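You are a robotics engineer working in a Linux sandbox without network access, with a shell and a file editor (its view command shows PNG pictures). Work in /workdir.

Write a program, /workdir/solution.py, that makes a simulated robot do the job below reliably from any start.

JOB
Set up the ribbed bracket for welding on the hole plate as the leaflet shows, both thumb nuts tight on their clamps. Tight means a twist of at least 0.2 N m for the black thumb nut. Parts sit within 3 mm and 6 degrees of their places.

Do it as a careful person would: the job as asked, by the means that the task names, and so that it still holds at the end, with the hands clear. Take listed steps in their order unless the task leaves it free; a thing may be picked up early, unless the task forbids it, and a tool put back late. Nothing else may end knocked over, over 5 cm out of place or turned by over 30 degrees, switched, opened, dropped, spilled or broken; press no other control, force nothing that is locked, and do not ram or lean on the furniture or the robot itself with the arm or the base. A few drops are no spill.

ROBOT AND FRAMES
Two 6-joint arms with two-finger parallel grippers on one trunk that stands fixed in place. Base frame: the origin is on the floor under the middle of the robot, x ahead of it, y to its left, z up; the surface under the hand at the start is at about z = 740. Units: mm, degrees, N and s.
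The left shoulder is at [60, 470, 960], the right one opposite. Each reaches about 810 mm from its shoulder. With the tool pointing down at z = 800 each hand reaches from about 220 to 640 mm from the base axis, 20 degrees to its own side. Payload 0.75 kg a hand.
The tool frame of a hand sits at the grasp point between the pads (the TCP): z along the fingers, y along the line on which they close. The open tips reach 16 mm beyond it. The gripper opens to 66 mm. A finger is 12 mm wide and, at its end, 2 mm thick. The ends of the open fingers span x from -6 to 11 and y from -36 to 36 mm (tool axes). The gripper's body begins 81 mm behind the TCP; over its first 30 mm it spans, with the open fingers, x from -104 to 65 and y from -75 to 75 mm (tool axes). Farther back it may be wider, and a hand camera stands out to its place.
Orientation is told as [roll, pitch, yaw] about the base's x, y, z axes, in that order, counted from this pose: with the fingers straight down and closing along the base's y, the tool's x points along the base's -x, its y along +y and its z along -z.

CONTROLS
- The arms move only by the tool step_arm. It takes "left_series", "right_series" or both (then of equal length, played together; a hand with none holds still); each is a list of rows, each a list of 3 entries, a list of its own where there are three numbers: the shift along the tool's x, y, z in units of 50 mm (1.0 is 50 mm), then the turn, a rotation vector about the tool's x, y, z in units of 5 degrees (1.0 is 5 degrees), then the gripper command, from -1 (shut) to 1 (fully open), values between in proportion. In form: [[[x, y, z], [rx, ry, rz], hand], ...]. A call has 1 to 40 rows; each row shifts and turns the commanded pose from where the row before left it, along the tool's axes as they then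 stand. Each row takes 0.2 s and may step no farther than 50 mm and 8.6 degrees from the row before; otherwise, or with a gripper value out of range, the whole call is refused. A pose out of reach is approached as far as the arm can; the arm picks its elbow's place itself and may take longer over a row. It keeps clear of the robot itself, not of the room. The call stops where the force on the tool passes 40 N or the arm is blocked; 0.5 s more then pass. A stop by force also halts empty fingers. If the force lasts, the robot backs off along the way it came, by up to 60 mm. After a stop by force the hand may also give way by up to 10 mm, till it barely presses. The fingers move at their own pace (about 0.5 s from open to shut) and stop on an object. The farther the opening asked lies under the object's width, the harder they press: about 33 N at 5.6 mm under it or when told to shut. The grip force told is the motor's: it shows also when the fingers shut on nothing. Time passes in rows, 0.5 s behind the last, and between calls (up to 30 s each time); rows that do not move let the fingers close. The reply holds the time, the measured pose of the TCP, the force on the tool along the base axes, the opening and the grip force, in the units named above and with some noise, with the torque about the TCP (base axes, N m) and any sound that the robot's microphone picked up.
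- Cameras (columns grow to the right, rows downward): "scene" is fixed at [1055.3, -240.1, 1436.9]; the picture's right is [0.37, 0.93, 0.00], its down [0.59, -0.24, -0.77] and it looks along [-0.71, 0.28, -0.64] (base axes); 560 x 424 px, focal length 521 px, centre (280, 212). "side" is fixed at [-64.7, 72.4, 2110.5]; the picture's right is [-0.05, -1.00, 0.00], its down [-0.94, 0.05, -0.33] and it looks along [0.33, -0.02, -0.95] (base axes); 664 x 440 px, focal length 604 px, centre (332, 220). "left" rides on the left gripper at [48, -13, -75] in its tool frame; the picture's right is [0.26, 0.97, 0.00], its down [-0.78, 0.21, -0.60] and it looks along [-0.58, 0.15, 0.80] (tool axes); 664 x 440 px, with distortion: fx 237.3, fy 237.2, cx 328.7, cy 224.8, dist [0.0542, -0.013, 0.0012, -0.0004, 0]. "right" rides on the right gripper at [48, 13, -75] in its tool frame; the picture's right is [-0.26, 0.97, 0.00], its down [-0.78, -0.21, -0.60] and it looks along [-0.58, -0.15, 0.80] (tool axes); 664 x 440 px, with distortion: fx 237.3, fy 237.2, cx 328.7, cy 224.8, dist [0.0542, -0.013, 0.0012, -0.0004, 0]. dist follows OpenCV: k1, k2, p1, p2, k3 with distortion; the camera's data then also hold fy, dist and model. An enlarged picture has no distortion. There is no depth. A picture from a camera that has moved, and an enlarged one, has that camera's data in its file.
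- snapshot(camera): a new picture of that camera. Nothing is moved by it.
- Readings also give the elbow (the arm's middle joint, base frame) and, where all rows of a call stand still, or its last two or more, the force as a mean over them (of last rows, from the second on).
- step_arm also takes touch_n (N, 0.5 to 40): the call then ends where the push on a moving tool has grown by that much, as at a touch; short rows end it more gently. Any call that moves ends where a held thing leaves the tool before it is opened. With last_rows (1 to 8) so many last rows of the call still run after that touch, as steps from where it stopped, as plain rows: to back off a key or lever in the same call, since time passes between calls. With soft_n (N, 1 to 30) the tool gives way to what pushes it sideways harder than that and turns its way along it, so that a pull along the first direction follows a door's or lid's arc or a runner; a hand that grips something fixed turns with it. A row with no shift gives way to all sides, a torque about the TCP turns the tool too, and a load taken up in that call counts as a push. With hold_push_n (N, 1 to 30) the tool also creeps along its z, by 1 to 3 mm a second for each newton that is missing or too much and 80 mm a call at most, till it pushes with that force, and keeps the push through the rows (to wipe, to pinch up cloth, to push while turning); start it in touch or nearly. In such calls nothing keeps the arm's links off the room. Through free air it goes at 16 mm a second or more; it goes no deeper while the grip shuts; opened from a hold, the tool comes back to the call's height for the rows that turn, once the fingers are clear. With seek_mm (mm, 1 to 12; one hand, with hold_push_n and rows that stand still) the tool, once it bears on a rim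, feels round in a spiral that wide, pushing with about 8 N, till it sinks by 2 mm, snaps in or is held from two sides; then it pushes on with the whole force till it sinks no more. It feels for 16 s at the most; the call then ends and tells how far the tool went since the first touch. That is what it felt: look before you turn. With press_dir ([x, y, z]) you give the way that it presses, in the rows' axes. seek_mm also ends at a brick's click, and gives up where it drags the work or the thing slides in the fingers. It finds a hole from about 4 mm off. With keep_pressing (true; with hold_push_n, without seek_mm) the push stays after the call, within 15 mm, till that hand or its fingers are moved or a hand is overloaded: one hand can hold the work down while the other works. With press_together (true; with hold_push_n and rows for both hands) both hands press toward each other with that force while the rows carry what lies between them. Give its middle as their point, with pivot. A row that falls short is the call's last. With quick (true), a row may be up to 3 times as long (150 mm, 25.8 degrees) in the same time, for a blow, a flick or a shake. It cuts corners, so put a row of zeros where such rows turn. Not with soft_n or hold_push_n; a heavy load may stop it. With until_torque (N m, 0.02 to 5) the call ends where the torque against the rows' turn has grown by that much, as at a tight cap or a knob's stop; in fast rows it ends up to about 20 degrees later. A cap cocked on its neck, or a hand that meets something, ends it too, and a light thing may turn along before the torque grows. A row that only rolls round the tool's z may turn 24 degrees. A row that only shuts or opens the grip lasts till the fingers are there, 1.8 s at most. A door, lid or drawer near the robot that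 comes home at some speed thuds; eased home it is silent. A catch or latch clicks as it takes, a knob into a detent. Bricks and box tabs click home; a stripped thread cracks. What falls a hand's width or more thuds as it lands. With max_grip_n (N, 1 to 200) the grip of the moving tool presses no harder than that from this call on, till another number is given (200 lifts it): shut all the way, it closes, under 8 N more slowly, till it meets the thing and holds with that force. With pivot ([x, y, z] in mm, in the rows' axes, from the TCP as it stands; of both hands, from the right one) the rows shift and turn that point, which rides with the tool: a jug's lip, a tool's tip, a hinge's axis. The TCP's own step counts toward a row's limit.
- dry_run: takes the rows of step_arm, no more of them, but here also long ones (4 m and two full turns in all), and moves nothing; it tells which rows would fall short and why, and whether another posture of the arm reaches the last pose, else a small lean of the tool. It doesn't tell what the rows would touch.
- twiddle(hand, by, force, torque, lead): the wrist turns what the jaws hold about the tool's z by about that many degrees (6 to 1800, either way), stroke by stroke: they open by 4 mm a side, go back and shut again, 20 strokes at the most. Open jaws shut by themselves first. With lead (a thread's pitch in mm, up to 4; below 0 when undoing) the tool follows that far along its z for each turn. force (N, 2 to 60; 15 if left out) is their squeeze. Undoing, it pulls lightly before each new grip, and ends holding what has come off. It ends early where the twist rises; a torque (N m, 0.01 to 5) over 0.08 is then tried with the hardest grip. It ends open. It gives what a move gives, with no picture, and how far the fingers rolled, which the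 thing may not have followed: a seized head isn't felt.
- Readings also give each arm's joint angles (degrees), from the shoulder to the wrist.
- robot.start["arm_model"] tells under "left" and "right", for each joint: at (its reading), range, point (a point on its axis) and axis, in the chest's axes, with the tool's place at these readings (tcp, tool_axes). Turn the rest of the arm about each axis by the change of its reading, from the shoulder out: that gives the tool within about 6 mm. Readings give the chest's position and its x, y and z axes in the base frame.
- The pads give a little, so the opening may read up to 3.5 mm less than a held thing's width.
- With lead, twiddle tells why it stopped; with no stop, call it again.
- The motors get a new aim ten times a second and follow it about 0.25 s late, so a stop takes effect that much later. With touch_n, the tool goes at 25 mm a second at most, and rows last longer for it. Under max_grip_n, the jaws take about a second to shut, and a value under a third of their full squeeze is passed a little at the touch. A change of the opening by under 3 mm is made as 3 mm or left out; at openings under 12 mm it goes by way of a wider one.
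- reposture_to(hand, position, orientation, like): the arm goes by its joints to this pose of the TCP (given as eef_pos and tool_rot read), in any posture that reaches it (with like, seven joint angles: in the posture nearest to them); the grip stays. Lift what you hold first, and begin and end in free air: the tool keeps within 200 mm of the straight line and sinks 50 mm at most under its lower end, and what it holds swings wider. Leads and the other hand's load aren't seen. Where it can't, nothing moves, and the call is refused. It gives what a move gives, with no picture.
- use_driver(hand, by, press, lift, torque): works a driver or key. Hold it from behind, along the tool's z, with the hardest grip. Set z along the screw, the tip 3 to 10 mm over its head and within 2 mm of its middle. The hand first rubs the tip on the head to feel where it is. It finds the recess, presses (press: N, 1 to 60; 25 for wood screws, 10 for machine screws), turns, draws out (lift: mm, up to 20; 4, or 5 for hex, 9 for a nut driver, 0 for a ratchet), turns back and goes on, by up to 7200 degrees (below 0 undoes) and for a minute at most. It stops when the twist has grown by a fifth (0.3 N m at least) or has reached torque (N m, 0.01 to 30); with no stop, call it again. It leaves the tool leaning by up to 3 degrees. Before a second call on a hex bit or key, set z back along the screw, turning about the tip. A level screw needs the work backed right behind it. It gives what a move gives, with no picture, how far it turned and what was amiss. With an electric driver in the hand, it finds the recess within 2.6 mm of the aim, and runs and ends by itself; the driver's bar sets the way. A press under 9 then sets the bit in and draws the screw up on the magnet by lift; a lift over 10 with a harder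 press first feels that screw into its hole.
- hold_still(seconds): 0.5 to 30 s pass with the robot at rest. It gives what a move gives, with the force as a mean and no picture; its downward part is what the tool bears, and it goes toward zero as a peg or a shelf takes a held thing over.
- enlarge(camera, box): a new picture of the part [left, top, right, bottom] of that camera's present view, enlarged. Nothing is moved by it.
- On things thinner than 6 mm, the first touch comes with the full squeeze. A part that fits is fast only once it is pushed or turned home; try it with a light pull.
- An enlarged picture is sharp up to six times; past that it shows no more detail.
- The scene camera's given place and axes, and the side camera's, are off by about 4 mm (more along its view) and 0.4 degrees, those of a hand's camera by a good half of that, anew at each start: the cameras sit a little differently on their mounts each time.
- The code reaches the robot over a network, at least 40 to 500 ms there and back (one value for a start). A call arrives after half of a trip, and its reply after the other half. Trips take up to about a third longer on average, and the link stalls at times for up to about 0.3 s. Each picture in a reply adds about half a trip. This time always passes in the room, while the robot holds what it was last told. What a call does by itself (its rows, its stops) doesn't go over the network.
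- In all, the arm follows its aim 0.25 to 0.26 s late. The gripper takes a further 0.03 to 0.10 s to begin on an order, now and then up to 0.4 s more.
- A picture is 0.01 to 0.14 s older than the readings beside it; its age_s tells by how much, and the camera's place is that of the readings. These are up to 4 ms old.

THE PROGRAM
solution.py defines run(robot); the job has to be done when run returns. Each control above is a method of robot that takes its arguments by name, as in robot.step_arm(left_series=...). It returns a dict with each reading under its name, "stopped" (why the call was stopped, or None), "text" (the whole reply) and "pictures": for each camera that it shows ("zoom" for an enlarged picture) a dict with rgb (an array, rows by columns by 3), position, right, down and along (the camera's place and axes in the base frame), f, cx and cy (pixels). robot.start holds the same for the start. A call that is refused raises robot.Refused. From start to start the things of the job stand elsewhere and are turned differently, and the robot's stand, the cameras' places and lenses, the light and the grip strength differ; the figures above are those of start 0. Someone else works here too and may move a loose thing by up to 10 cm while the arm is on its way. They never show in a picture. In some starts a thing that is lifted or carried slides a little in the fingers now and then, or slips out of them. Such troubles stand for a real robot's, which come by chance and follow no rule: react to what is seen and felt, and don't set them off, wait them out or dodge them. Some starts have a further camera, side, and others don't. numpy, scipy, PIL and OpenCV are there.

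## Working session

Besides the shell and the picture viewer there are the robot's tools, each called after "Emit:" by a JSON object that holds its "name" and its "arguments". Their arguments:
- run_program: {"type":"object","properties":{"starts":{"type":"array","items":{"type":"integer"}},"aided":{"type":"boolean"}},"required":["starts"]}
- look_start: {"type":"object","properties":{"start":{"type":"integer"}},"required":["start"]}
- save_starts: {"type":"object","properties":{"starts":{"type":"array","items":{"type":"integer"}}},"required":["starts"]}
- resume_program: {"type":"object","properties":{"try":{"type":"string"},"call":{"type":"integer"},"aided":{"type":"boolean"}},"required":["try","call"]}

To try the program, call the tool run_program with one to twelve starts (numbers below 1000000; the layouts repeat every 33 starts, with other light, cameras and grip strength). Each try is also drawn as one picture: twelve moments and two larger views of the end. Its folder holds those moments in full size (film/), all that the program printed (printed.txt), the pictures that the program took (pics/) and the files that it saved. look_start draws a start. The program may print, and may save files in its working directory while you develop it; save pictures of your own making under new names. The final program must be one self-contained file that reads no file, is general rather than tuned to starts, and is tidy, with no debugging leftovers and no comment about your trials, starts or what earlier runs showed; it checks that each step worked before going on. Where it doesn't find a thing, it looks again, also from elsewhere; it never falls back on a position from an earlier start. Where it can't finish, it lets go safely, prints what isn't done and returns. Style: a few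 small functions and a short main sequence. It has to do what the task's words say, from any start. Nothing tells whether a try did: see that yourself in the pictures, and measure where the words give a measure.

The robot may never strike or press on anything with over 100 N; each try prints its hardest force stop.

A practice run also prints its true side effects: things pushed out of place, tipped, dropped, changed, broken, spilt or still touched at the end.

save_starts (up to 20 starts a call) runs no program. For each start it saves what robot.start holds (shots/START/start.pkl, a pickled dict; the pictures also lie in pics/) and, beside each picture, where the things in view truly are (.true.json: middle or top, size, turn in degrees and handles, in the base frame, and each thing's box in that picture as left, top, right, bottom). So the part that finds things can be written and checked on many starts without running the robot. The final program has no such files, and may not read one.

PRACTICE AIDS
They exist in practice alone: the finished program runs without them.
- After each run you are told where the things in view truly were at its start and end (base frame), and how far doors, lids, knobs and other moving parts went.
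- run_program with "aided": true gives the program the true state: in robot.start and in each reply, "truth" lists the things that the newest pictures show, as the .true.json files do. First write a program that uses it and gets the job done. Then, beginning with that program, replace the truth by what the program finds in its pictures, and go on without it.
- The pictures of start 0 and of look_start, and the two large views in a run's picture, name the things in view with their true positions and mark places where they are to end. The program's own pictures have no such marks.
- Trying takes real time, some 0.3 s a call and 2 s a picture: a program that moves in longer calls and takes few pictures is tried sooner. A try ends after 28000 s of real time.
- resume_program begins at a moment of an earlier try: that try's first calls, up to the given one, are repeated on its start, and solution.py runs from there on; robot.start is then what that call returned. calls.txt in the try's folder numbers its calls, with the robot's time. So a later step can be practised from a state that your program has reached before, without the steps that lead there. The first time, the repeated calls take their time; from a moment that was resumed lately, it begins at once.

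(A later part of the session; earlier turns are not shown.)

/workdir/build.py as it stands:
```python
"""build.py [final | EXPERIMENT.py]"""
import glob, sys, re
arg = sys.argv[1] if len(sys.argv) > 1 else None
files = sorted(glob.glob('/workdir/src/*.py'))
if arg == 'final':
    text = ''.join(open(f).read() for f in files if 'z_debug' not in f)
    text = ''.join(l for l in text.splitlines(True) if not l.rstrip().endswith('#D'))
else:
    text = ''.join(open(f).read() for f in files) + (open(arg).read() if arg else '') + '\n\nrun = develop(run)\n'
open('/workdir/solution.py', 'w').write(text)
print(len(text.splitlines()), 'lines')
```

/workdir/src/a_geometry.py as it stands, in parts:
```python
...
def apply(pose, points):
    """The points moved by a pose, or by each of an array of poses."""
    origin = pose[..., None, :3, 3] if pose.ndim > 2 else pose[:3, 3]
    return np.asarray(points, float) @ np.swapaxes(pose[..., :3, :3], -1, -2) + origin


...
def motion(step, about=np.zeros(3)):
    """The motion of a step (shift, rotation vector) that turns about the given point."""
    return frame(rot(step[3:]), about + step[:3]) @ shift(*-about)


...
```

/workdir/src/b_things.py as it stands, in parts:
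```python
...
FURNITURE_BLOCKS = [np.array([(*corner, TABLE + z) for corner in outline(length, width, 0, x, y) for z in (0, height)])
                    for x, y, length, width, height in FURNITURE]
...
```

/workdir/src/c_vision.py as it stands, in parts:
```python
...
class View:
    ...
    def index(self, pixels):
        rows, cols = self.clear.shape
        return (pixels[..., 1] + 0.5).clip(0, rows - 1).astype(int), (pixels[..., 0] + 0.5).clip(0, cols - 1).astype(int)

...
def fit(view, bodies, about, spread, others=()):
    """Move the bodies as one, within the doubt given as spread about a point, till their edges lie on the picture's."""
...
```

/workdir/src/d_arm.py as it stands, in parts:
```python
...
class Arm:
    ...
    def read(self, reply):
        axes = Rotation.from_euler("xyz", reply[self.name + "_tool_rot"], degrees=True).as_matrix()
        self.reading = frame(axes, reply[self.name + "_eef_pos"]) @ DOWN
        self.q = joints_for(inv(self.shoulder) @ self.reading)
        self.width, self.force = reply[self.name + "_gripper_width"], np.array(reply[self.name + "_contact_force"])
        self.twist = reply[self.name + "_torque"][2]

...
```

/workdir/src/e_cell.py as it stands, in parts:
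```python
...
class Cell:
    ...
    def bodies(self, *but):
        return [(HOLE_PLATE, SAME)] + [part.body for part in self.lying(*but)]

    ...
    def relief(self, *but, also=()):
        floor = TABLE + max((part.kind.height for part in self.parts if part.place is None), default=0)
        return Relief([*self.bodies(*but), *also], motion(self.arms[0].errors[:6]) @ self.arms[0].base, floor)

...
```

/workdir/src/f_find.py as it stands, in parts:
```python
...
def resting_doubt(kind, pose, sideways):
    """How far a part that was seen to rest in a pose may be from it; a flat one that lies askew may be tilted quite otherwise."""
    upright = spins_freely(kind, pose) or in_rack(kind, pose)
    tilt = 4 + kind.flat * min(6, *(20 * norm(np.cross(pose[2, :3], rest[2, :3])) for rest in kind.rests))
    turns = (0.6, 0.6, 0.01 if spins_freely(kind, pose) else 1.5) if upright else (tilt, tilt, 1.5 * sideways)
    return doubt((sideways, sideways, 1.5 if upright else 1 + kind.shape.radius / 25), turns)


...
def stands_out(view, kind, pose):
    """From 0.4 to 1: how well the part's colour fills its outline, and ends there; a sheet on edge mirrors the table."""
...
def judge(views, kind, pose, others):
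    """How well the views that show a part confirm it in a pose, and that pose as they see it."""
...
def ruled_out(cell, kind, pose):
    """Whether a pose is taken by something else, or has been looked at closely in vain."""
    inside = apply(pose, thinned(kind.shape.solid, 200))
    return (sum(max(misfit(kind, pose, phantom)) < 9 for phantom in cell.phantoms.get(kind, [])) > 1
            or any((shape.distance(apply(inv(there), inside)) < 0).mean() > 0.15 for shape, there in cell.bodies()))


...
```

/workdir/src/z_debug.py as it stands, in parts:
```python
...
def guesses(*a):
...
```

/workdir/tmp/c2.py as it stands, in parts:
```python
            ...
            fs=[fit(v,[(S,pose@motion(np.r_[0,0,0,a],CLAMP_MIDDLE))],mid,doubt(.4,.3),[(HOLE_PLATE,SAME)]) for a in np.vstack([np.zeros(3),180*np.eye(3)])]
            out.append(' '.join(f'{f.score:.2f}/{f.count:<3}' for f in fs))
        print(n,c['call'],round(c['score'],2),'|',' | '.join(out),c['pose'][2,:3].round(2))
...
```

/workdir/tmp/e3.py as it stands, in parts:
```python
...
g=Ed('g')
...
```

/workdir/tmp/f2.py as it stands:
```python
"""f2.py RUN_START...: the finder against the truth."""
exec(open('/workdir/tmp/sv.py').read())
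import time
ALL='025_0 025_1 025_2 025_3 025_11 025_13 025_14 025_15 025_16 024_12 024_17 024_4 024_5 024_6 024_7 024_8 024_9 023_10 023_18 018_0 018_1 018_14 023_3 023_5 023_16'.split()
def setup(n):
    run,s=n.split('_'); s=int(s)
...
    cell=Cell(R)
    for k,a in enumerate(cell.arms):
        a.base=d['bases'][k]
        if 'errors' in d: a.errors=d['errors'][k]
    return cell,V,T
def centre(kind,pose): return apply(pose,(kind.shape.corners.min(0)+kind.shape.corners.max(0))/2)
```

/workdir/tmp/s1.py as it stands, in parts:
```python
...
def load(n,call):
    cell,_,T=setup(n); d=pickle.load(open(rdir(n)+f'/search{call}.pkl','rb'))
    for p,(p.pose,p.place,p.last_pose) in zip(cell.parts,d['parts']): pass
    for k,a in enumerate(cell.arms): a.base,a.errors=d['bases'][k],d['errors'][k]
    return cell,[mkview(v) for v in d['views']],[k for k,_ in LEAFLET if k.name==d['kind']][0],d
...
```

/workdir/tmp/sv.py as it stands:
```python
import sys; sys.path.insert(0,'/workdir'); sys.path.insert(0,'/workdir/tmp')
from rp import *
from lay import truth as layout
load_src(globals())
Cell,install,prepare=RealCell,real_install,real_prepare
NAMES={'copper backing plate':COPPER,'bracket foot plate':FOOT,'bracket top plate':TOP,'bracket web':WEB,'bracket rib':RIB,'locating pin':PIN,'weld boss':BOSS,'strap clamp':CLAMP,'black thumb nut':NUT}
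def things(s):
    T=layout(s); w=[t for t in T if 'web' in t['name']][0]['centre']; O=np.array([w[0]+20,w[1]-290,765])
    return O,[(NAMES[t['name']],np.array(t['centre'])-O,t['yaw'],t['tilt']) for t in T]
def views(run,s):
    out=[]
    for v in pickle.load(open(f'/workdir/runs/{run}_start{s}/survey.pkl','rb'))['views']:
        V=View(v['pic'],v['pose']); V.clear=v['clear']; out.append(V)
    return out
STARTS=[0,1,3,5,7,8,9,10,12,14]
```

```bash
cd /workdir; cat tmp/s2.py; echo ------; cat tmp/hs.py; echo -----; cat tmp/hs2.py; echo -----; cat tmp/f5.py; echo ----; cat tmp/drop.py; echo -----; cat tmp/fake.py; ls runs/*/search*.pkl | wc -l; ls runs/*/search*.pkl | tr '\n' ' '; ps aux | grep python | head
```

```text
exec(open('/workdir/tmp/s1.py').read())
ims=[]
for a in sys.argv[1:]:
    n,call=a.split(':'); cell,V,kind,d=load(n,int(call))
    part=[p for p in cell.parts if p.kind is kind and p.pose is None][0]
    area=np.array(d['area'])+np.array([[-30],[30]])*(len(V)<5)
    tr=[l for l in open(rdir(n)+'/log.txt') if 'MISHAP' in l and int(l[1:].split()[0])<=int(call)][-1]
    print(a,'truth',tr[tr.find('<'):].strip())
    for apart,least in PASSES[1:]:
        opts=[]; t0=time.process_time()
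        def note(w,name,*a): opts.append(a)
        for score,part.pose in sightings(cell,kind,V,area,apart,least,d['hints']): break
        print('  ',apart,f'{time.process_time()-t0:.1f}s',*[f'{o[0]:.2f} {o[1].round()} {o[2].round(1)} |' for o in opts[:5]],flush=True)
        if part.pose is not None: break
    if part.pose is not None: ims+=[overlay(v,[part.body]) for v in V if shows(v,kind,part.pose)][:3]
while len(ims)%3: ims.append(ims[0]*0)
if ims: cv2.imwrite(os.environ.get('OUT','/workdir/tmp/a.png'),np.vstack([np.hstack(ims[i:i+3]) for i in range(0,len(ims),3)]))
------
"""hs.py RUN_START...: replays a try up to its first survey and saves the views and the arms' state."""
import sys,os,pickle,re,cv2,numpy as np
sys.path.insert(0,'/workdir')
from rp import replies,rdir
def go(n):
    src=open(rdir(n)+'/solution.py').read()
    G={'__name__':'sol'}; exec(src,G)
    R=replies(n)
    dec=lambda r: dict(r,pictures={k:dict(p,rgb=cv2.imdecode(p['rgb'],1)) for k,p in r['pictures'].items()})
    class Robot:
        Refused=KeyError; i=0; start=dec(R[0][2]); truth=None
        def __getattr__(s,name):
            def call(**k):
                s.i+=1
                assert R[s.i][0]==name,(s.i,name,R[s.i][0])
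                return dec(R[s.i][2])
            return call
    robot=Robot(); cells=[]
    for k in('trace','checkpoint','say','note'): G[k]=lambda *a:None
    def Cell(r): cells.append(G['RealCell'](r)); return cells[0]
    def identify(cell,kind,views,*a):
        pickle.dump(dict(views=[dict(pic=dict(rgb=v.rgb,f=v.f,cx=v.centre[0]+.5,cy=v.centre[1]+.5),pose=v.pose,clear=v.clear) for v in views],
            bases=[a.base for a in cell.arms],errors=[a.errors for a in cell.arms],mounts=[a.mount for a in cell.arms]),open(rdir(n)+'/survey.pkl','wb'))
        print(n,robot.i,len(views)); raise EOFError
    G.update(Cell=Cell,install=G['real_install'],prepare=G['real_prepare'],identify=identify)
    try: G['run'].__closure__[0].cell_contents(robot)
    except EOFError: pass
for n in sys.argv[1:]: go(n)
-----
"""hs2.py RUN_START LASTCALL: replays a try, saving close looks and the views of later searches."""
import sys,os,pickle,re,cv2,numpy as np
sys.path.insert(0,'/workdir')
from rp import replies,rdir
def go(n,last):
    src=open(rdir(n)+'/solution.py').read()
    G={'__name__':'sol'}; exec(src,G)
    R=replies(n)
    dec=lambda r: dict(r,pictures={k:dict(p,rgb=cv2.imdecode(p['rgb'],1)) for k,p in r['pictures'].items()})
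    class Robot:
        Refused=KeyError; i=0; start=dec(R[0][2]); truth=None
        def __getattr__(s,name):
            def call(**k):
                s.i+=1
                if s.i>min(last,len(R)-1): raise EOFError
                assert R[s.i][0]==name,(s.i,name,R[s.i][0])
                return dec(R[s.i][2])
            return call
    robot=Robot(); cells=[]; closes=[]; seen=set()
    pk=lambda v: dict(pic=dict(rgb=v.rgb,f=v.f,cx=v.centre[0]+.5,cy=v.centre[1]+.5),pose=v.pose,clear=v.clear)
    for k in('trace','checkpoint','say'): G[k]=lambda *a:None
    def note(what,*a):
        if what=='close':
            name,found,view,bodies,others=a
            closes.append(dict(call=robot.i,name=name,score=found.score,count=found.count,view=pk(view),pose=found.motion@bodies[0][1],parts=[p.pose for p in cells[0].parts]))
    G['note']=note
    def Cell(r): cells.append(G['RealCell'](r)); return cells[0]
    def identify(cell,kind,views,area,apart,least,hints=()):
        if robot.i not in seen and any(p.kind is kind and p.pose is None for p in cell.parts):
            seen.add(robot.i)
            if len(seen)>1:
                pickle.dump(dict(views=[pk(v) for v in views],kind=kind.name,area=area,hints=hints,parts=[(p.pose,p.place,p.last_pose) for p in cell.parts],
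                    bases=[a.base for a in cell.arms],errors=[a.errors for a in cell.arms],mounts=[a.mount for a in cell.arms]),open(rdir(n)+f'/search{robot.i}.pkl','wb'))
                print(n,robot.i,kind.name,len(views),flush=True)
        return G['real_identify'](cell,kind,views,area,apart,least,hints)
    G['DEV']['robot']=robot; robot.t=0; robot.calls=0; robot.origin=np.zeros(3); robot.start['t']=0
    G.update(Cell=Cell,identify=identify)
    try: G['run'].__closure__[0].cell_contents(robot)
    except EOFError: pass
    except AssertionError as e: print('diverged',e)
    pickle.dump(closes,open(rdir(n)+'/closes.pkl','wb')); print(n,'done',robot.i,len(closes),flush=True)
for a in sys.argv[1:]:
    n,last=a.split(':'); go(n,int(last))
-----
exec(open('/workdir/tmp/f2.py').read())
sets=[a for a in sys.argv[1:] if '_' in a] or (ALL[int(sys.argv[1])::2])
for n in sets:
    cell,V,T=setup(n); opts={}; t0=time.process_time(); late=set()
    def note(w,name,*a): opts.setdefault(name,[]).append(a)
    for apart,least in PASSES:
        for kind in SEARCH_ORDER:
            if least<.5 and any(p.kind is kind and p.pose is None for p in cell.parts): late.add(kind)
            identify(cell,kind,V,TABLE_AREA,apart,least)
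    line=[]
    for kind in SEARCH_ORDER:
        tr=np.array([c for k,c,_,_ in T if k is kind]); out=[]
        for p in cell.parts:
            if p.kind is kind:
                if p.pose is None: out.append('LOST'); continue
                c=centre(kind,p.pose); e=norm(tr-c,axis=1).min(); sc=[o[0] for o in opts[kind.name] if norm(o[1]-p.middle)<.01][0]
                out.append(tuple(round(float(x),2) for x in(sc,e,p.pose[2,2])))
        false=max([o[0] for o in opts[kind.name] if norm(tr-o[1],axis=1).min()>15]+[0])
        bad=any(o=="LOST" or o[1]>9 for o in out) or sum(o[2]<.9 for o in out)!=sum(k is kind and t==90 for k,_,_,t in T)
        line.append(f"{kind.name.split()[-1 if 'plate' not in kind.name else 0][:4]}{'*'*(kind in late)} "+(f"BAD{out}" if bad else f"{min(o[0] for o in out):.2f}")+f"/{false:.2f}"[:5])
    print(n,f'{time.process_time()-t0:.0f}s',' '.join(line).replace('0.','.'),flush=True)
----


# practice only: lets parts fall on purpose, to exercise the recovery
MOST_FAILURES = 5
real_order, real_lift, real_survey, plain_bring = Arm.order, lift, survey, bring
DROP = dict(armed=None, done=set(), rng=None)
CHANCE = {"locating pin": .25, "copper plate": .25, "foot plate": .25, "strap clamp": .35, "thumb nut": .35, "web": .4, "rib": .55, "top plate": .6, "weld boss": .45}


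def let_fall(arm):
    say("DROPPING", arm.part.kind.name, apply(arm.pose @ arm.hold, arm.part.kind.shape.middle))
    DROP["armed"] = None
    arm.robot.step_arm(**{arm.name + "_series": [[[0, 0, 0], [0, 0, 0], float(2 * min(max(arm.width + 6, 13), OPEN) / OPEN - 1)]]})
    part = arm.forget_part()
    part.lose()
    arm.in_step = False
    raise Mishap(f"the {part.kind.name} was let fall")


def order(arm, aims):
    if DROP["armed"] and arm.part and arm.load and len(aims) > 5:
        real_order(arm, aims[:max(1, int(len(aims) * DROP["armed"]))])
        let_fall(arm)
    real_order(arm, aims)


Arm.order = order


def lift(cell, arm):
    if DROP["rng"] is None:
        DROP["rng"] = np.random.default_rng(int(abs(cell.robot.start["left_eef_pos"][0] * 10 + cell.robot.start["right_eef_pos"][1] * 1000)))
    rng, part, first = DROP["rng"], arm.part, id(arm.part) not in DROP["done"]
    DROP["done"].add(id(part))
    real_lift(cell, arm)
    if first and rng.random() < CHANCE[part.kind.name]:
        if rng.random() < 0.25:
            let_fall(arm)
        DROP["armed"] = rng.uniform(0.1, 1)


def survey(cell):
    if any(part.pose is not None for part in cell.parts) and DROP.get("surveys", 0) >= 2:
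        return
    DROP["surveys"] = DROP.get("surveys", 0) + 1
    real_survey(cell)


def screw(cell, arm, place, degrees):
    part = arm.part
    real_screw(cell, arm, place, min(degrees, 200))
    part.tight = True
-----
"""Syntax and name check."""
import ast,builtins,sys
src=open('/workdir/solution.py').read(); tree=ast.parse(src)
defined=set(dir(builtins))
for n in ast.walk(tree):
    if isinstance(n,(ast.FunctionDef,ast.ClassDef)): defined.add(n.name)
    elif isinstance(n,ast.Name) and isinstance(n.ctx,ast.Store): defined.add(n.id)
    elif isinstance(n,ast.arg): defined.add(n.arg)
    elif isinstance(n,ast.alias): defined.add((n.asname or n.name).split('.')[0])
    elif isinstance(n,ast.ExceptHandler) and n.name: defined.add(n.name)
used={n.id for n in ast.walk(tree) if isinstance(n,ast.Name) and isinstance(n.ctx,ast.Load)}
attrs={n.attr for n in ast.walk(tree) if isinstance(n,ast.Attribute)}
print('undefined',used-defined)
top={n.name for n in tree.body if isinstance(n,(ast.FunctionDef,ast.ClassDef))}|{m.id for n in tree.body if isinstance(n,ast.Assign) for t in n.targets for m in ast.walk(t) if isinstance(m,ast.Name)}
print('unused',top-used, {m.name for n in tree.body if isinstance(n,ast.ClassDef) for m in n.body if isinstance(m,ast.FunctionDef)}-attrs)
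80
agent    19702  0.0  0.0   4320  2652 ?        S    13:20   0:00 grep python
```

```bash
cd /workdir; cat src/z_debug.py; cat tmp/o1.txt | cut -c1-330 | head -40; cat tmp/mock.py | head -80
```

```text
# ================================================================ development only
import os, pickle, time, traceback
cv2.setNumThreads(1)
LOG, TRACE, DEV = [], [], dict(n=0, robot=None, draw=True)


def say(*a):
    r = DEV["robot"]
    text = " ".join(np.array2string(np.asarray(x), precision=2, suppress_small=True, max_line_width=200).replace("\n", "") if isinstance(x, np.ndarray)
                    else f"{x:.2f}" if isinstance(x, float) else str(x) for x in a)
    with open("log.txt", "a") as f:
        f.write(f"[{r.calls if r else 0} t{r.t if r else 0:.0f} cpu{time.process_time():.0f}] {text}\n")


def overlay(view, bodies, others=()):
    im = view.rgb[:, :, ::-1].copy()
    im[view.clear == 0] = im[view.clear == 0] * 0.75 + np.array([40, 0, 0])
    state = RANDOM.bit_generator.state
    pts, px, n = visible_edges(view, bodies, others, 900)
    RANDOM.bit_generator.state = state
    if len(px):
        o, s = view.nearest_edges(px, n, 2.0)
        for p, oo, ss in zip(px, o, s):
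            cv2.circle(im, tuple((p * 16).astype(int)), 9, (0, 255, 0) if ss > .3 and abs(oo) < .8 else (255, 0, 255), -1, cv2.LINE_AA, 4)
    return im


def note(what, *a):
    if len(a) > 2 and isinstance(a[1], Fit):
        name, found, view, bodies, *others = a
        DEV["n"] += 1
        say(what, name, f"#{DEV['n']} score {found.score:.2f} n{found.count}", found.spread @ found.step)
        if DEV["draw"]:
            im = overlay(view, [(s, found.motion @ p) for s, p in bodies], others[0] if others else ())
            cv2.putText(im, f"{DEV['n']} {what} {name} {found.score:.2f}", (5, 18), 0, .6, (0, 255, 255), 2)
            os.makedirs("ov", exist_ok=True)
            cv2.imwrite(f"ov/{DEV['n']:03d}.jpg", im, [cv2.IMWRITE_JPEG_QUALITY, 88])
    else:
        say(what, *a)


def trace(arm, before, path, free):
    TRACE.append(dict(arm=arm.name, before=before, path=path, free=free, q=arm.q, load=arm.load, trim=arm.trim.copy(),
                      force=arm.force, t=DEV["robot"].t))


def truth(kind):
    r = DEV["robot"]
    key = kind.name.split()[0 if "plate" in kind.name else -1]
    return " ".join(f"<{np.subtract(t['centre'], r.origin).round().astype(int).tolist()} y{t.get('yaw')} t{t.get('tilt')}>" for t in r.truth or [] if key in t["name"])


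import ctypes, fcntl
LIBC, real_guesses = ctypes.CDLL("libc.so.6"), guesses


def guesses(*a):
    while not DEV.get("lock") and DEV["robot"]:
        for k in range(3):
            f = open(f"/tmp/slot{k}", "w")
            try:
                fcntl.flock(f, fcntl.LOCK_EX | fcntl.LOCK_NB)
                DEV["lock"] = f
                break
            except OSError:
                f.close()
        else:
            LIBC.malloc_trim(0)
            import select
            select.select([], [], [], 1.0)
    return real_guesses(*a)


MOST_FAILURES = 7
real_prepare, real_install, RealCell = prepare, install, Cell


def Cell(robot):
    return restore(robot) if resuming(robot) else RealCell(robot)


def install(cell, kind, place):
    if not any(part.kind is kind and part.place is not None and np.allclose(part.place, place) for part in cell.parts):
        checkpoint(cell, kind.name)
        try:
            real_install(cell, kind, place)
        except Mishap as mishap:
            if kind not in (NUT, RIB, BOSS, CLAMP) or not DEV.get("go on", True):
                raise
            say("SKIPPED", mishap)
            print("SKIPPED", mishap)
            recover(cell, True)
            for part in cell.parts:
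                part.failures = 0
                if part.kind is kind and part.place is None and part.pose is not None and engaged(part, place):
                    part.place = place
        if resuming(cell.robot):
            raise Mishap("the resumed step is over")


real_screw = screw


def screw(cell, arm, place, degrees):
    real_screw(cell, arm, place, degrees)
    if resuming(cell.robot):
        raise EOFError("resumed step over")


def prepare(cell):
    if not resuming(cell.robot):
        real_prepare(cell)


class Recorder:
    """Passes calls on and keeps the replies, so that a try can be replayed without the robot."""

    def __init__(self, robot, calls=0):
        self.inner, self.start, self.Refused, self.calls, self.t, self.truth = robot, robot.start, robot.Refused, calls, 0, None
        self.file, self.origin = open("replies.pkl", "wb"), np.zeros(3)
        self.keep("start", {}, robot.start)

    def keep(self, name, args, reply):
        slim = dict(reply)
        slim["pictures"] = {k: dict(p, rgb=cv2.imencode(".png", p["rgb"], [cv2.IMWRITE_PNG_COMPRESSION, 1])[1]) for k, p in reply.get("pictures", {}).items()}
        pickle.dump((name, args, slim), self.file)
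        self.file.flush()
        self.t = reply.get("t", self.t)
        self.truth = reply.get("truth") or self.truth
        for t in self.truth or []:
            if "web" in t["name"] and not self.origin.any():
                self.origin = np.r_[np.add(t["centre"][:2], (20, -290)), 765]

    def __getattr__(self, name):
        def call(**args):
            if DEV.get("lock"):
                DEV.pop("lock").close()
            LIBC.malloc_trim(0)
            reply = getattr(self.inner, name)(**args)
            self.calls += 1
            self.keep(name, args, reply)
            if reply.get("stopped"):
                say("STOPPED", name, reply["stopped"])
            for line in reply.get("text", "").splitlines():
                if "sound" in line or "heard" in line or "out of reach" in line:
                    say("SOUND", line)
            return reply
        return call


def develop(body):
    def run(robot):
        DEV["robot"] = robot = Recorder(robot)
        try:
            body(robot)
        except Exception:
            say(traceback.format_exc())
            print(traceback.format_exc()[-600:])
        pickle.dump(TRACE, open("trace.pkl", "wb"))
        say("end")
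    return run


ARM_STATE = "base command hold first_hold errors covariance trim opening load checked_at in_step mount told_mount".split()


def checkpoint(cell, label):
    r = DEV["robot"]
    kinds = {k.name: k for k, _ in LEAFLET}
    state = dict(t=r.t, pos=cell.arms[0].reading[:3, 3] + cell.arms[1].reading[:3, 3], lenses=cell.robot.start["pictures"],
                 arms=[dict({k: getattr(a, k) for k in ARM_STATE}, part=a.part and cell.parts.index(a.part),
                            grasp=a.grasp and dict(a.grasp.__dict__)) for a in cell.arms],
                 parts=[(p.pose, p.place, p.failures, p.tight) for p in cell.parts], label=label, last=[p.last_pose for p in cell.parts], origin=r.origin)
    state["lenses"] = {k: dict(p, rgb=np.zeros(p["rgb"].shape[:2] + (0,))) for k, p in state["lenses"].items()}
    pickle.dump(state, open(f"state_{r.t:.1f}.pkl", "wb"))
    say("CHECKPOINT", label, "call", r.calls)
    pickle.dump(TRACE, open("trace.pkl", "wb"))


def resuming(robot):
    return robot.start["t"] > 1


def restore(robot):
    import glob
    where = np.add(robot.start["left_eef_pos"], robot.start["right_eef_pos"])
    files = [f for f in glob.glob("/workdir/runs/*/state_*.pkl") if abs(float(f.split("state_")[1][:-4]) - robot.start["t"]) < 3]
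    states = [pickle.load(open(f, "rb")) for f in sorted(files, key=lambda f: -os.path.getmtime(f))]
    state = min(states, key=lambda s: round(norm(s["pos"] - where), 1))
    say("RESUMED", state["label"], state["t"], robot.start["t"], norm(state["pos"] - where))
    robot.start = dict(robot.start, pictures=state["lenses"])
    cell = RealCell(robot)
    for p, (p.pose, p.place, p.failures, p.tight) in zip(cell.parts, state["parts"]):
        pass
    for arm, s in zip(cell.arms, state["arms"]):
        arm.__dict__.update(s)
        arm.part = None if s["part"] is None else cell.parts[s["part"]]
        if s["grasp"]:
            arm.grasp = copy.copy(PIN.grasps[0])
            arm.grasp.__dict__.update(s["grasp"])
    for p, last in zip(cell.parts, state.get("last", [])):
        p.last_pose = last
    DEV["state"], robot.origin = state, state["origin"]
    return cell
031_52:576 truth <[58, 356, 5] y0.0 t0> <[65, 281, -7] y0.0 t64> <[1, -17, 34] y0.0 t0> <[1, -49, 34] y180.0 t0>
   True 9.3s 0.39 [ 62. 307.   3.] [-0.  0.  1.] | 0.39 [ 57. 229.   3.] [-0.  0.  1.] | 0.34 [ 59. 306.  68.] [-0. -0.  1.] | 0.31 [-55. 271.   3.] [-0.   0.1  1. ] | 0.31 [-55. 268.   3.] [-0.   0.1  1. ] |
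   False 35.9s 0.51 [-17. 306.  18.] [0.2 0.  1. ] | 0.51 [-17. 304.  17.] [0.2 0.  1. ] | 0.47 [ 50. 237.  18.] [-0.   0.2  1. ] | 0.46 [-23. 295.  -6.] [0. 1. 0.] | 0.45 [-16. 306.  21.] [-0. -1. -0.] |
031_40:637 truth <[58, 356, 5] y0.0 t0> <[58, 314, 5] y0.0 t7> <[62, 288, 2] y0.0 t70> <[136, -8, 2] y101.0 t90>
   True 8.2s 0.60 [ 57. 318.   5.] [ 0. -0.  1.] | 0.48 [ 60. 262.   3.] [-0. -0.  1.] | 0.40 [ 57. 223.  -4.] [-0. -0.  1.] | 0.38 [ 62. 263.  26.] [-0. -0.  1.] | 0.36 [207. 132.   3.] [-0.   0.1  1. ] |
031_40:876 truth <[58, 356, 5] y0.0 t0> <[130, -23, 0] y-2.0 t180> <[62, 19, 27] y77.0 t90> <[139, -7, 2] y-69.0 t90>
   True 6.2s 0.57 [139.  -7.  -0.] [-1.  -0.3  0. ] | 0.56 [130. -23.  -1.] [0. 0. 1.] | 0.55 [130. -23.  -1.] [0. 0. 1.] | 0.51 [129. -22.  -1.] [-0. -0. -1.] | 0.26 [-78.  10.   8.] [-0.1  0.   1. ] |
031_51:515 truth <[58, 356, 5] y0.0 t0> <[58, 312, 5] y0.0 t0> <[58, 268, 5] y0.0 t0> <[64, 11, 2] y-122.0 t91>
   True 6.6s 0.27 [173.  36.  -7.] [0. 0. 1.] | 0.26 [173.  35.  -7.] [0.1 0.1 1. ] | 0.26 [  1. -48.  34.] [-0. -0.  1.] | 0.26 [80.  1. -9.] [0.1 0.  1. ] | 0.24 [ 165. -124.   -9.] [0. 0. 1.] |
   False 31.0s 0.27 [173.  36.  -6.] [0.  0.1 1. ] | 0.27 [80.  0. -8.] [0. 0. 1.] | 0.26 [80.  0. -8.] [0. 0. 1.] | 0.25 [ 55. 226.   7.] [-0.  0.  1.] | 0.25 [  1. -48.  34.] [-0. -0.  1.] |
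031_51:701 truth <[19, 174, -6] y150.0 t95> <[1, 16, 34] y-180.0 t0> <[1, -16, 34] y180.0 t0> <[1, -48, 34] y0.0 t0>
   True 7.4s 0.54 [ 19. 181. -19.] [0.5 0.8 0.1] | 0.54 [ 19. 181. -19.] [0.5 0.8 0.1] | 0.53 [ 19. 181. -19.] [0.5 0.8 0.1] | 0.43 [ 18. 180. -19.] [-0.5 -0.8 -0.1] | 0.34 [ 57. 222.  -8.] [-0. -0.  1.] |
031_52:453 truth <[58, 356, 5] y0.0 t0> <[58, 312, 5] y0.0 t0> <[58, 268, 5] y0.0 t0> <[14, 194, -13] y96.0 t88>
   True 6.5s 0.36 [-71.  68.   5.] [ 0.2 -0.   1. ] | 0.35 [-74.  65.  -6.] [ 0.2 -0.   1. ] | 0.32 [ 61. 225.  -7.] [-0. -0.  1.] | 0.28 [-75. 105. -10.] [-0.   0.1  1. ] | 0.24 [-117.  191.  -14.] [-0. -1. -0.] |
   False 31.1s 0.43 [ 49. 260.  35.] [-0.  -0.1  1. ] | 0.41 [-25. 284.  28.] [ 0. -0.  1.] | 0.39 [-22. 271.  22.] [-0.  0.  1.] | 0.37 [-75.  70.  -9.] [0.2 0.  1. ] | 0.37 [-20. 287.  30.] [-0.  1.  0.] |
031_52:525 truth <[58, 356, 5] y0.0 t0> <[58, 312, 5] y0.0 t0> <[-94, 155, -16] y-100.0 t78> <[0, -49, 34] y180.0 t0>
   True 7.2s 0.61 [-94. 156. -17.] [-1.   0.2  0.2] | 0.59 [-94. 156. -17.] [-1.   0.2  0.2] | 0.58 [-94. 156. -17.] [-1.   0.2  0.2] | 0.49 [-93. 156. -17.] [ 1.  -0.2 -0.2] | 0.38 [-77.  -4.   2.] [-0.   0.1  1. ] |
"""Runs the job on a mock robot with perfect sight, to catch plain errors. mock.py START [MISHAP_RATE]"""
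import os,sys
os.environ['OMP_NUM_THREADS']='1'
exec(open('/workdir/tmp/p1.py').read().split("if __name__")[0])
VERB=int(os.environ.get('V',0))
def note(what,*a):
    if what in ('plan','leg','MISHAP','GAVE UP','RECOVERY FAILED','nut','tow') or VERB: print(f'{ROBOT.t:.0f}',what,*[np.round(x,1) if isinstance(x,(float,np.ndarray)) else x for x in a if not isinstance(x,(list,Fit,View))])
def trace(*a): pass
def truth(k): return ""
def checkpoint(*a): pass
class Mock:
    Refused=KeyError
    def __init__(s,start):
        s.start=start; s.t=0; s.cmd={}; s.q={}; s.w={'left':66,'right':66}; s.target={}; s.cell=None; s.turned=0
        for n,side in (('left',1),('right',-1)):
            s.q[n]=PARKED.copy(); s.cmd[n]=shift(60,470*side,960)@chain(PARKED)[6]
    def go(s,n):
        arm=[a for a in s.cell.arms if a.name==n][0]
        o=joints_for(inv(arm.shoulder)@s.cmd[n]); own,load=torques(o,arm.load)
        bal=o+SAG*own+GIVE*load; fr=FRICTION+FRICTION_RISE*abs(own+load)
        s.q[n]=s.q[n].clip(bal-fr,bal+fr)
        s.short|= o[1]>-8.8 or o[2]<1
    def reply(s):
        r=dict(t=s.t,stopped=None,text='out of reach' if s.short else '')
        for n,side in (('left',1),('right',-1)):
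            p=shift(60,470*side,960)@chain(s.q[n])[6]
            r[n+'_tool_rot']=Rotation.from_matrix((p@DOWN)[:3,:3]).as_euler('xyz',degrees=True); r[n+'_eef_pos']=p[:3,3]
            r[n+'_gripper_width']=s.w[n]; r[n+'_contact_force']=[0,0,0]; r[n+'_torque']=[0,0,0]
        return r
    def step_arm(s,**k):
        s.short=False
        (key,rows),=[(a,b) for a,b in k.items() if a.endswith('series')]; n=key[:-7]
        assert 1<=len(rows)<=40
        for a,b,g in rows:
            assert norm(a)<=1 and norm(b)<=8.6/5 and -1<=g<=1
            s.cmd[n]=s.cmd[n]@frame(rot(np.array(b)*5),np.array(a)*50); s.go(n); s.t+=.2
        s.w[n]=max(33*(g+1),s.target.get(n,0)-1.2) if g<-0.99 else 33*(g+1); s.t+=.8
        return s.reply()
    def reposture_to(s,hand,position,orientation,like):
        s.short=False
        s.cmd[hand]=frame(Rotation.from_euler('xyz',orientation,degrees=True).as_matrix(),position)@DOWN; s.go(hand); s.t+=2
        return s.reply()
class FakeView:
    def __init__(s,pose): s.pose=pose
rng=np.random.default_rng(0); RATE=float(sys.argv[2]) if len(sys.argv)>2 else 0
def fit(view,bodies,about,spread,others=()):
    return Fit(about,spread,score=0.9 if rng.random()>RATE else 0.1,count=200)
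Cell.look=lambda s,arm,points: FakeView(arm.pose@arm.mount)
Arm.register=lambda *a,**k: True
def identify(cell,kind,views,area,apart,least,hints=()):
    for p in cell.parts:
        if p.kind is kind and p.pose is None: p.pose=p.last_pose
real_take=take_hold
def take_hold(cell,arm,part,grasp,tool):
    ROBOT.target[arm.name]=grasp.width; real_take(cell,arm,part,grasp,tool)
real_look=look_at_place
def look_at_place(cell,arm,part,place):
    real_look(cell,arm,part,place)
    if part.kind is NUT: part.pose=part.pose.copy(); part.pose[2,3]=max(21,part.pose[2,3]-2)
real_wind=wind
def wind(arm,tools,pieces,twists):
    real_wind(arm,tools,pieces,[-9]*3); twists+=[0.3,0.3] if arm.part.pose[2,3]<21.5 else [0]
real_sink=sink
def sink(arm,place,end,most):
    ok=real_sink(arm,place,end,most); arm.move(tool_over(arm,place,end),6,free=False); return ok
real_set=set_down
def set_down(cell,arm,tool):
    part=arm.part; pose=tool@arm.hold; real_set(cell,arm,tool); part.pose=pose
real_tow=tow
def tow(cell,part,arm,*a):
    ROBOT.target[arm.name]=0; real_tow(cell,part,arm,*a)
wake_up=survey=lambda cell: None
calibrate=lambda cell,arm: None
RealCell=Cell
for s in sys.argv[1].split(','):
    cell=truecell(int(s)); ROBOT=Mock(cell.robot.start); ROBOT.cell=cell; ROBOT.short=False
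    cell.robot=ROBOT
    for a in cell.arms: a.robot=ROBOT; a.read(ROBOT.reply())
    for a in cell.arms: a.reposture(PARKED)
    Cell=lambda robot: cell
```

```bash
cd /workdir; export OMP_NUM_THREADS=1; cat tmp/s1.py; cat > tmp/s3.py <<'E'
exec(open('/workdir/tmp/s1.py').read())
ims=[]
for a in sys.argv[1:]:
    n,call=a.split(':'); cell,V,kind,d=load(n,int(call))
    ims+=[cv2.resize(v.rgb[:,:,::-1],(664,440)) for v in V[:3]]
cv2.imwrite('/workdir/tmp/a.png',np.vstack([np.hstack(ims[i:i+3]) for i in range(0,len(ims),3)]))
E
python3 build.py; python3 tmp/fake.py; python3 tmp/s3.py 031_52:453 031_51:515
```

```text
exec(open('/workdir/tmp/f2.py').read())
def mkview(v):
    V=View(v['pic'],v['pose']); V.clear=v['clear']; return V
def load(n,call):
    cell,_,T=setup(n); d=pickle.load(open(rdir(n)+f'/search{call}.pkl','rb'))
    for p,(p.pose,p.place,p.last_pose) in zip(cell.parts,d['parts']): pass
    for k,a in enumerate(cell.arms): a.base,a.errors=d['bases'][k],d['errors'][k]
    return cell,[mkview(v) for v in d['views']],[k for k,_ in LEAFLET if k.name==d['kind']][0],d
if __name__=='__main__' and len(sys.argv)>1 and sys.argv[1]=='show':
    ims=[v.rgb for a in sys.argv[2:] for v in load(a.split(':')[0],int(a.split(':')[1]))[1][:3]]
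    cv2.imwrite('/workdir/tmp/a.png',np.hstack([np.vstack(ims[i:i+3]) for i in range(0,len(ims),3)])[...,::-1])
2335 lines
undefined set()
unused {'LOG'} {'__init__', '__getattr__'}
```

View /workdir/tmp/a.png

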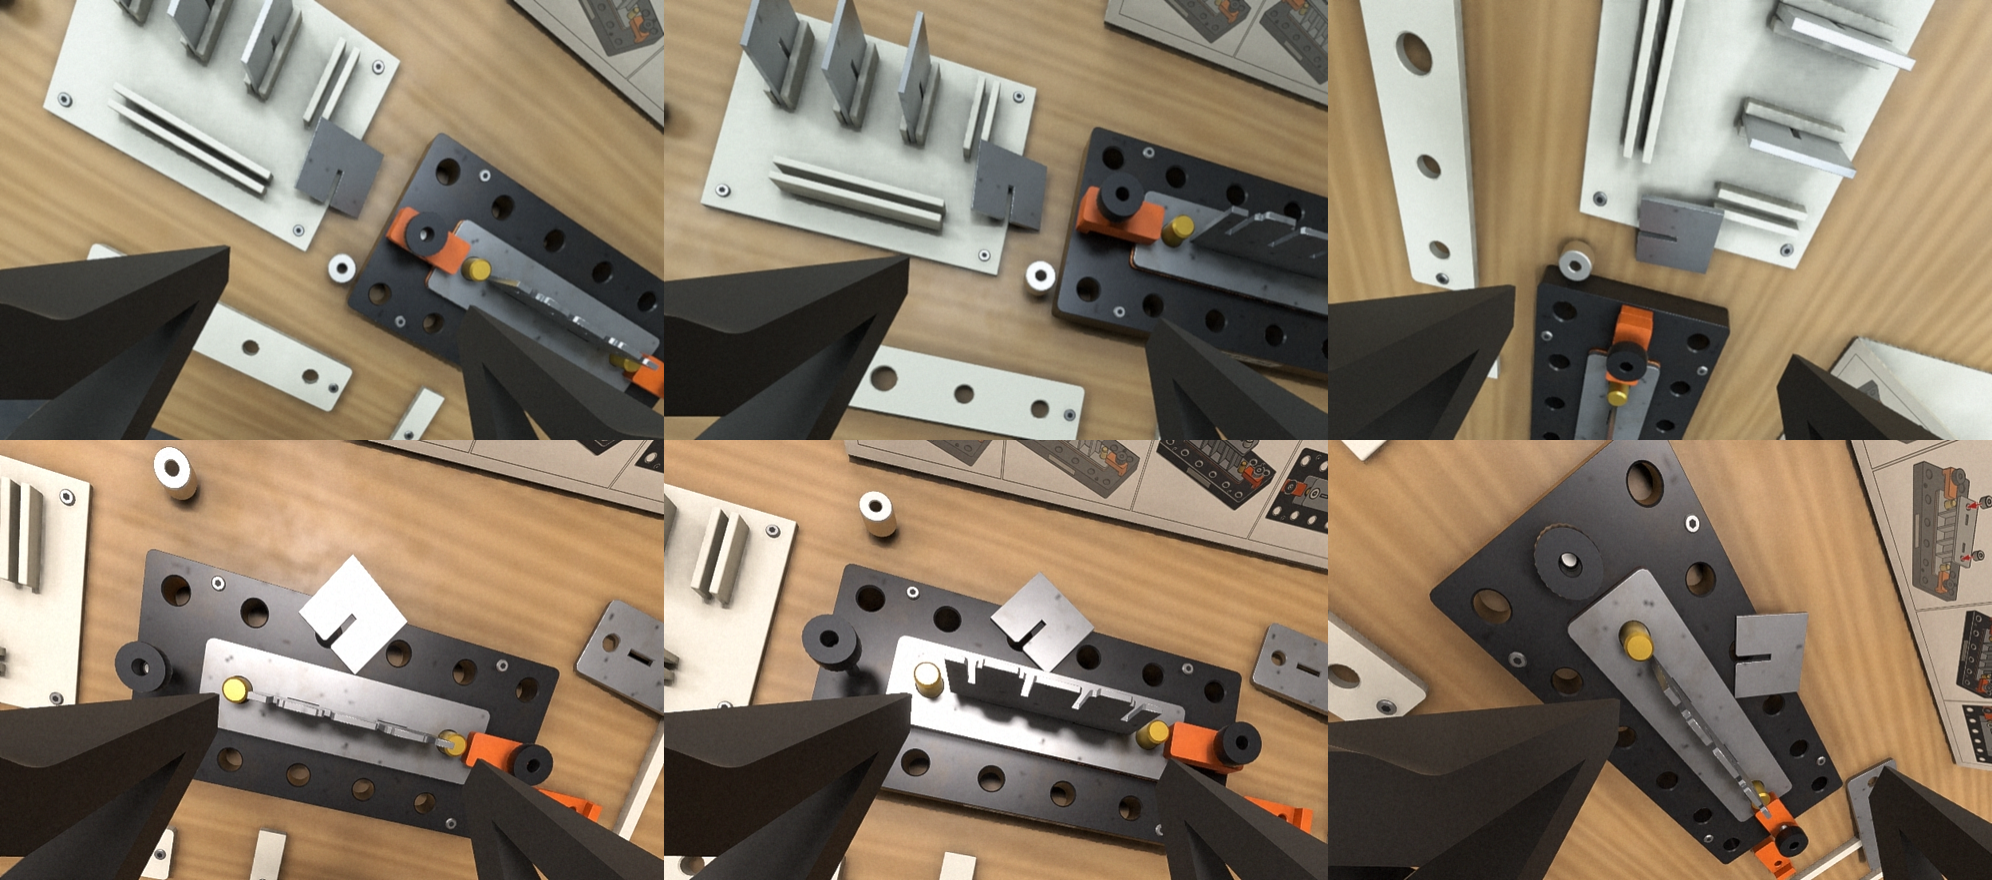

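```bash
cd /workdir; export OMP_NUM_THREADS=1; cat tmp/f2.py; cat > tmp/s4.py <<'E'
exec(open('/workdir/tmp/s1.py').read())
a=sys.argv[1]; T=np.array(eval(sys.argv[2]),float)
n,call=a.split(':'); cell,V,kind,d=load(n,int(call))
area=np.array(d['area'])+np.array([[-30],[30]])*(len(V)<5); print(area)
known = [*FURNITURE_BLOCKS * (kind.tint in ("steel", "black")), *(apply(pose, shape.corners) for shape, pose in cell.bodies())]
for blocks in (known,[]):
    G=sorted((g for v in V for g in guesses(v,kind,cell.relief(),area,blocks)),key=lambda g:-g[0])
    print(len(G))
    for k,(s,p,v) in enumerate(G):
        m=apply(p,kind.shape.middle)
        if norm(m-T)<25 or k<5:
            f=fit(v,[(kind.shape,p)],m,resting_doubt(kind,p,3.5))
            print(k,V.index(v),f'{s:.2f}',m.round(),p[:3,2].round(1),'fit',f'{f.score:.2f}',f'{stands_out(v,kind,f.motion@p):.2f}',apply(f.motion,m).round(),ruled_out(cell,kind,p),'%.2f'%judge(V,kind,f.motion@p,cell.bodies())[0])
E
python3 tmp/s4.py 031_51:515 64,11,2 > tmp/o1.txt & python3 tmp/s4.py 031_52:453 14,194,-13; wait; cat tmp/o1.txt
```

```text
"""f2.py RUN_START...: the finder against the truth."""
exec(open('/workdir/tmp/sv.py').read())
import time
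ALL='025_0 025_1 025_2 025_3 025_11 025_13 025_14 025_15 025_16 024_12 024_17 024_4 024_5 024_6 024_7 024_8 024_9 023_10 023_18 018_0 018_1 018_14 023_3 023_5 023_16'.split()
def setup(n):
    run,s=n.split('_'); s=int(s)
    O,T=things(s%33); V=views(run,s); d=pickle.load(open(f'/workdir/runs/{run}_start{s}/survey.pkl','rb'))
    class R: start=pickle.load(open(f'/workdir/shots/{s if s<53 else s%33}/start.pkl','rb'))
    cell=Cell(R)
    for k,a in enumerate(cell.arms):
        a.base=d['bases'][k]
        if 'errors' in d: a.errors=d['errors'][k]
    return cell,V,T
def centre(kind,pose): return apply(pose,(kind.shape.corners.min(0)+kind.shape.corners.max(0))/2)
[[-163.63   37.23]
 [ 136.37  337.23]]
104
0 2 0.29 [-101.  271.    2.] [-0. -1.  0.] fit 0.28 0.85 [-99. 271.   1.] False 0.20
1 2 0.27 [-77.  73.   0.] [0. 0. 1.] fit 0.42 0.85 [-72.  73.   0.] False 0.37
2 2 0.27 [-77.  67.   0.] [0. 0. 1.] fit 0.43 0.85 [-72.  67.   1.] False 0.34
3 2 0.25 [-101.  274.    2.] [0. 1. 0.] fit 0.29 0.85 [-99. 273.   2.] False 0.20
4 1 0.24 [-80. 136.   2.] [0. 1. 0.] fit 0.31 0.85 [-81. 129.   3.] False 0.18
13 2 0.22 [ 16. 178.   2.] [1. 0. 0.] fit 0.39 0.85 [ 16. 179.   0.] False 0.15
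14 2 0.22 [ 13. 181.   2.] [-1.  0.  0.] fit 0.40 0.85 [ 12. 182.   1.] False 0.19
22 2 0.21 [ 16. 178.   0.] [0. 0. 1.] fit 0.38 0.85 [ 16. 179.  -1.] False 0.21
38 2 0.19 [ 16. 178.   0.] [0. 0. 1.] fit 0.38 0.85 [ 16. 180.   1.] False 0.20
62 1 0.15 [ 16. 187. -23.] [ 1.  -0.3  0. ] fit 0.42 0.82 [ 18. 192. -22.] False 0.23
67 2 0.15 [ 16. 184. -23.] [ 1. -0.  0.] fit 0.51 0.78 [ 15. 192. -18.] False 0.42
69 2 0.15 [ 16. 178.  -0.] [-0.  0. -1.] fit 0.39 0.85 [ 16. 180.  -1.] False 0.17
93 0 0.11 [ 13. 172. -23.] [-1.  0.  0.] fit 0.37 0.64 [ 15. 172. -23.] False 0.16
95 2 0.10 [ -2. 187. -23.] [-1.  0.  0.] fit 0.24 0.78 [ -1. 188. -23.] False 0.16
138
0 2 0.46 [-26. 286.  24.] [0. 0. 1.] fit 0.31 0.85 [-25. 289.  24.] False 0.18
1 2 0.45 [-26. 286.  24.] [0. 0. 1.] fit 0.60 0.85 [-22. 286.  26.] False 0.41
2 2 0.41 [-20. 283.  26.] [ 0.3 -1.   0. ] fit 0.32 0.85 [-22. 280.  26.] False 0.17
3 2 0.40 [-23. 283.  26.] [-0.3  1.   0. ] fit 0.62 0.85 [-19. 282.  29.] False 0.36
4 0 0.39 [ 37. 220.  24.] [-1.  0.  0.] fit 0.53 0.85 [ 37. 219.  25.] False 0.29
87 0 0.23 [ 10. 190.  -1.] [ 1. -0.  0.] fit 0.37 0.82 [ 10. 190.   2.] False 0.20
88 0 0.23 [ 10. 190. -17.] [ 1.  -0.   0.1] fit 0.66 0.76 [ 14. 193. -15.] False 0.41
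113 0 0.20 [ 13. 190. -18.] [ 0. -1.  0.] fit 0.43 0.82 [ 12. 192. -11.] False 0.26
[[-116.57 -124.04]
 [ 183.43  175.96]]
104
0 1 0.30 [-81. -70.   2.] [-0.3 -1.   0. ] fit 0.43 0.85 [-77. -66.   1.] False 0.22
1 1 0.30 [-78. -70.   2.] [0.3 1.  0. ] fit 0.44 0.85 [-76. -68.   2.] False 0.21
2 2 0.26 [144.  68.   2.] [ 0.3 -1.   0. ] fit 0.25 0.85 [142.  68.   0.] False 0.14
3 2 0.26 [144.  68.   0.] [0. 0. 1.] fit 0.28 0.85 [143.  66.   1.] False 0.18
4 2 0.25 [168.  41.   2.] [0.3 1.  0. ] fit 0.37 0.85 [170.  41.   2.] False 0.23
8 0 0.23 [81.  2.  0.] [0. 0. 1.] fit 0.33 0.85 [79.  2. -0.] False 0.27
9 0 0.22 [81.  2.  0.] [0. 0. 1.] fit 0.33 0.85 [79.  2. -0.] False 0.26
37 0 0.17 [78.  2.  2.] [-0.5 -0.9  0. ] fit 0.31 0.85 [77.  0.  1.] False 0.21
39 0 0.17 [78.  2.  2.] [0.5 0.9 0. ] fit 0.31 0.85 [78.  1.  1.] False 0.22
54 0 0.15 [81.  2. -0.] [-0. -0. -1.] fit 0.30 0.85 [79.  2. -1.] False 0.21
64 0 0.15 [81.  2. -0.] [ 0.  0. -1.] fit 0.30 0.85 [79.  2. -1.] False 0.21
67 0 0.15 [81. -1.  0.] [0. 0. 1.] fit 0.33 0.85 [79.  2.  0.] False 0.26
68 0 0.14 [81. -1.  0.] [0. 0. 1.] fit 0.33 0.85 [80.  1. -0.] False 0.27
143
0 0 0.42 [63. 11.  7.] [ 0.9 -0.5  0. ] fit 0.88 0.79 [65. 11.  2.] False 0.55
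1 0 0.42 [63. 11.  3.] [ 0.9 -0.5 -0.1] fit 0.88 0.79 [65. 11.  2.] False 0.55
2 1 0.41 [66. 11.  2.] [ 0.9 -0.5  0. ] fit 0.82 0.82 [65. 11.  2.] False 0.57
3 2 0.40 [63. 14.  7.] [ 0.9 -0.5  0. ] fit 0.75 0.81 [64. 13.  4.] False 0.56
4 2 0.40 [63. 14.  3.] [ 0.9 -0.5 -0.1] fit 0.75 0.81 [64. 12.  3.] False 0.56
8 2 0.33 [63. 11.  2.] [-0.9  0.5  0. ] fit 0.64 0.82 [63. 13.  3.] False 0.47
12 1 0.32 [63. 11.  2.] [-0.9  0.5  0. ] fit 0.68 0.81 [64. 12.  2.] False 0.47
15 0 0.31 [63. 11.  2.] [-0.9  0.5  0. ] fit 0.71 0.79 [64. 11.  2.] False 0.45
38 2 0.27 [69.  8.  2.] [ 0.9 -0.5  0. ] fit 0.75 0.81 [64. 12.  3.] False 0.56
86 0 0.21 [69.  8.  2.] [ 0.9 -0.5  0. ] fit 0.88 0.79 [65. 11.  2.] False 0.55
98 1 0.19 [69.  8.  2.] [ 0.9 -0.5  0. ] fit 0.82 0.82 [65. 11.  2.] False 0.57
122 0 0.16 [ 51. -10.   7.] [ 0.8 -0.5 -0.2] fit 0.42 0.78 [ 49. -14.   5.] False 0.29
129 2 0.13 [48. -4. 11.] [-0.9  0.5  0. ] fit 0.36 0.74 [49. -5.  9.] False 0.26
130 2 0.13 [48. -4.  7.] [-0.8  0.5  0.2] fit 0.33 0.75 [50. -7.  6.] False 0.27
```

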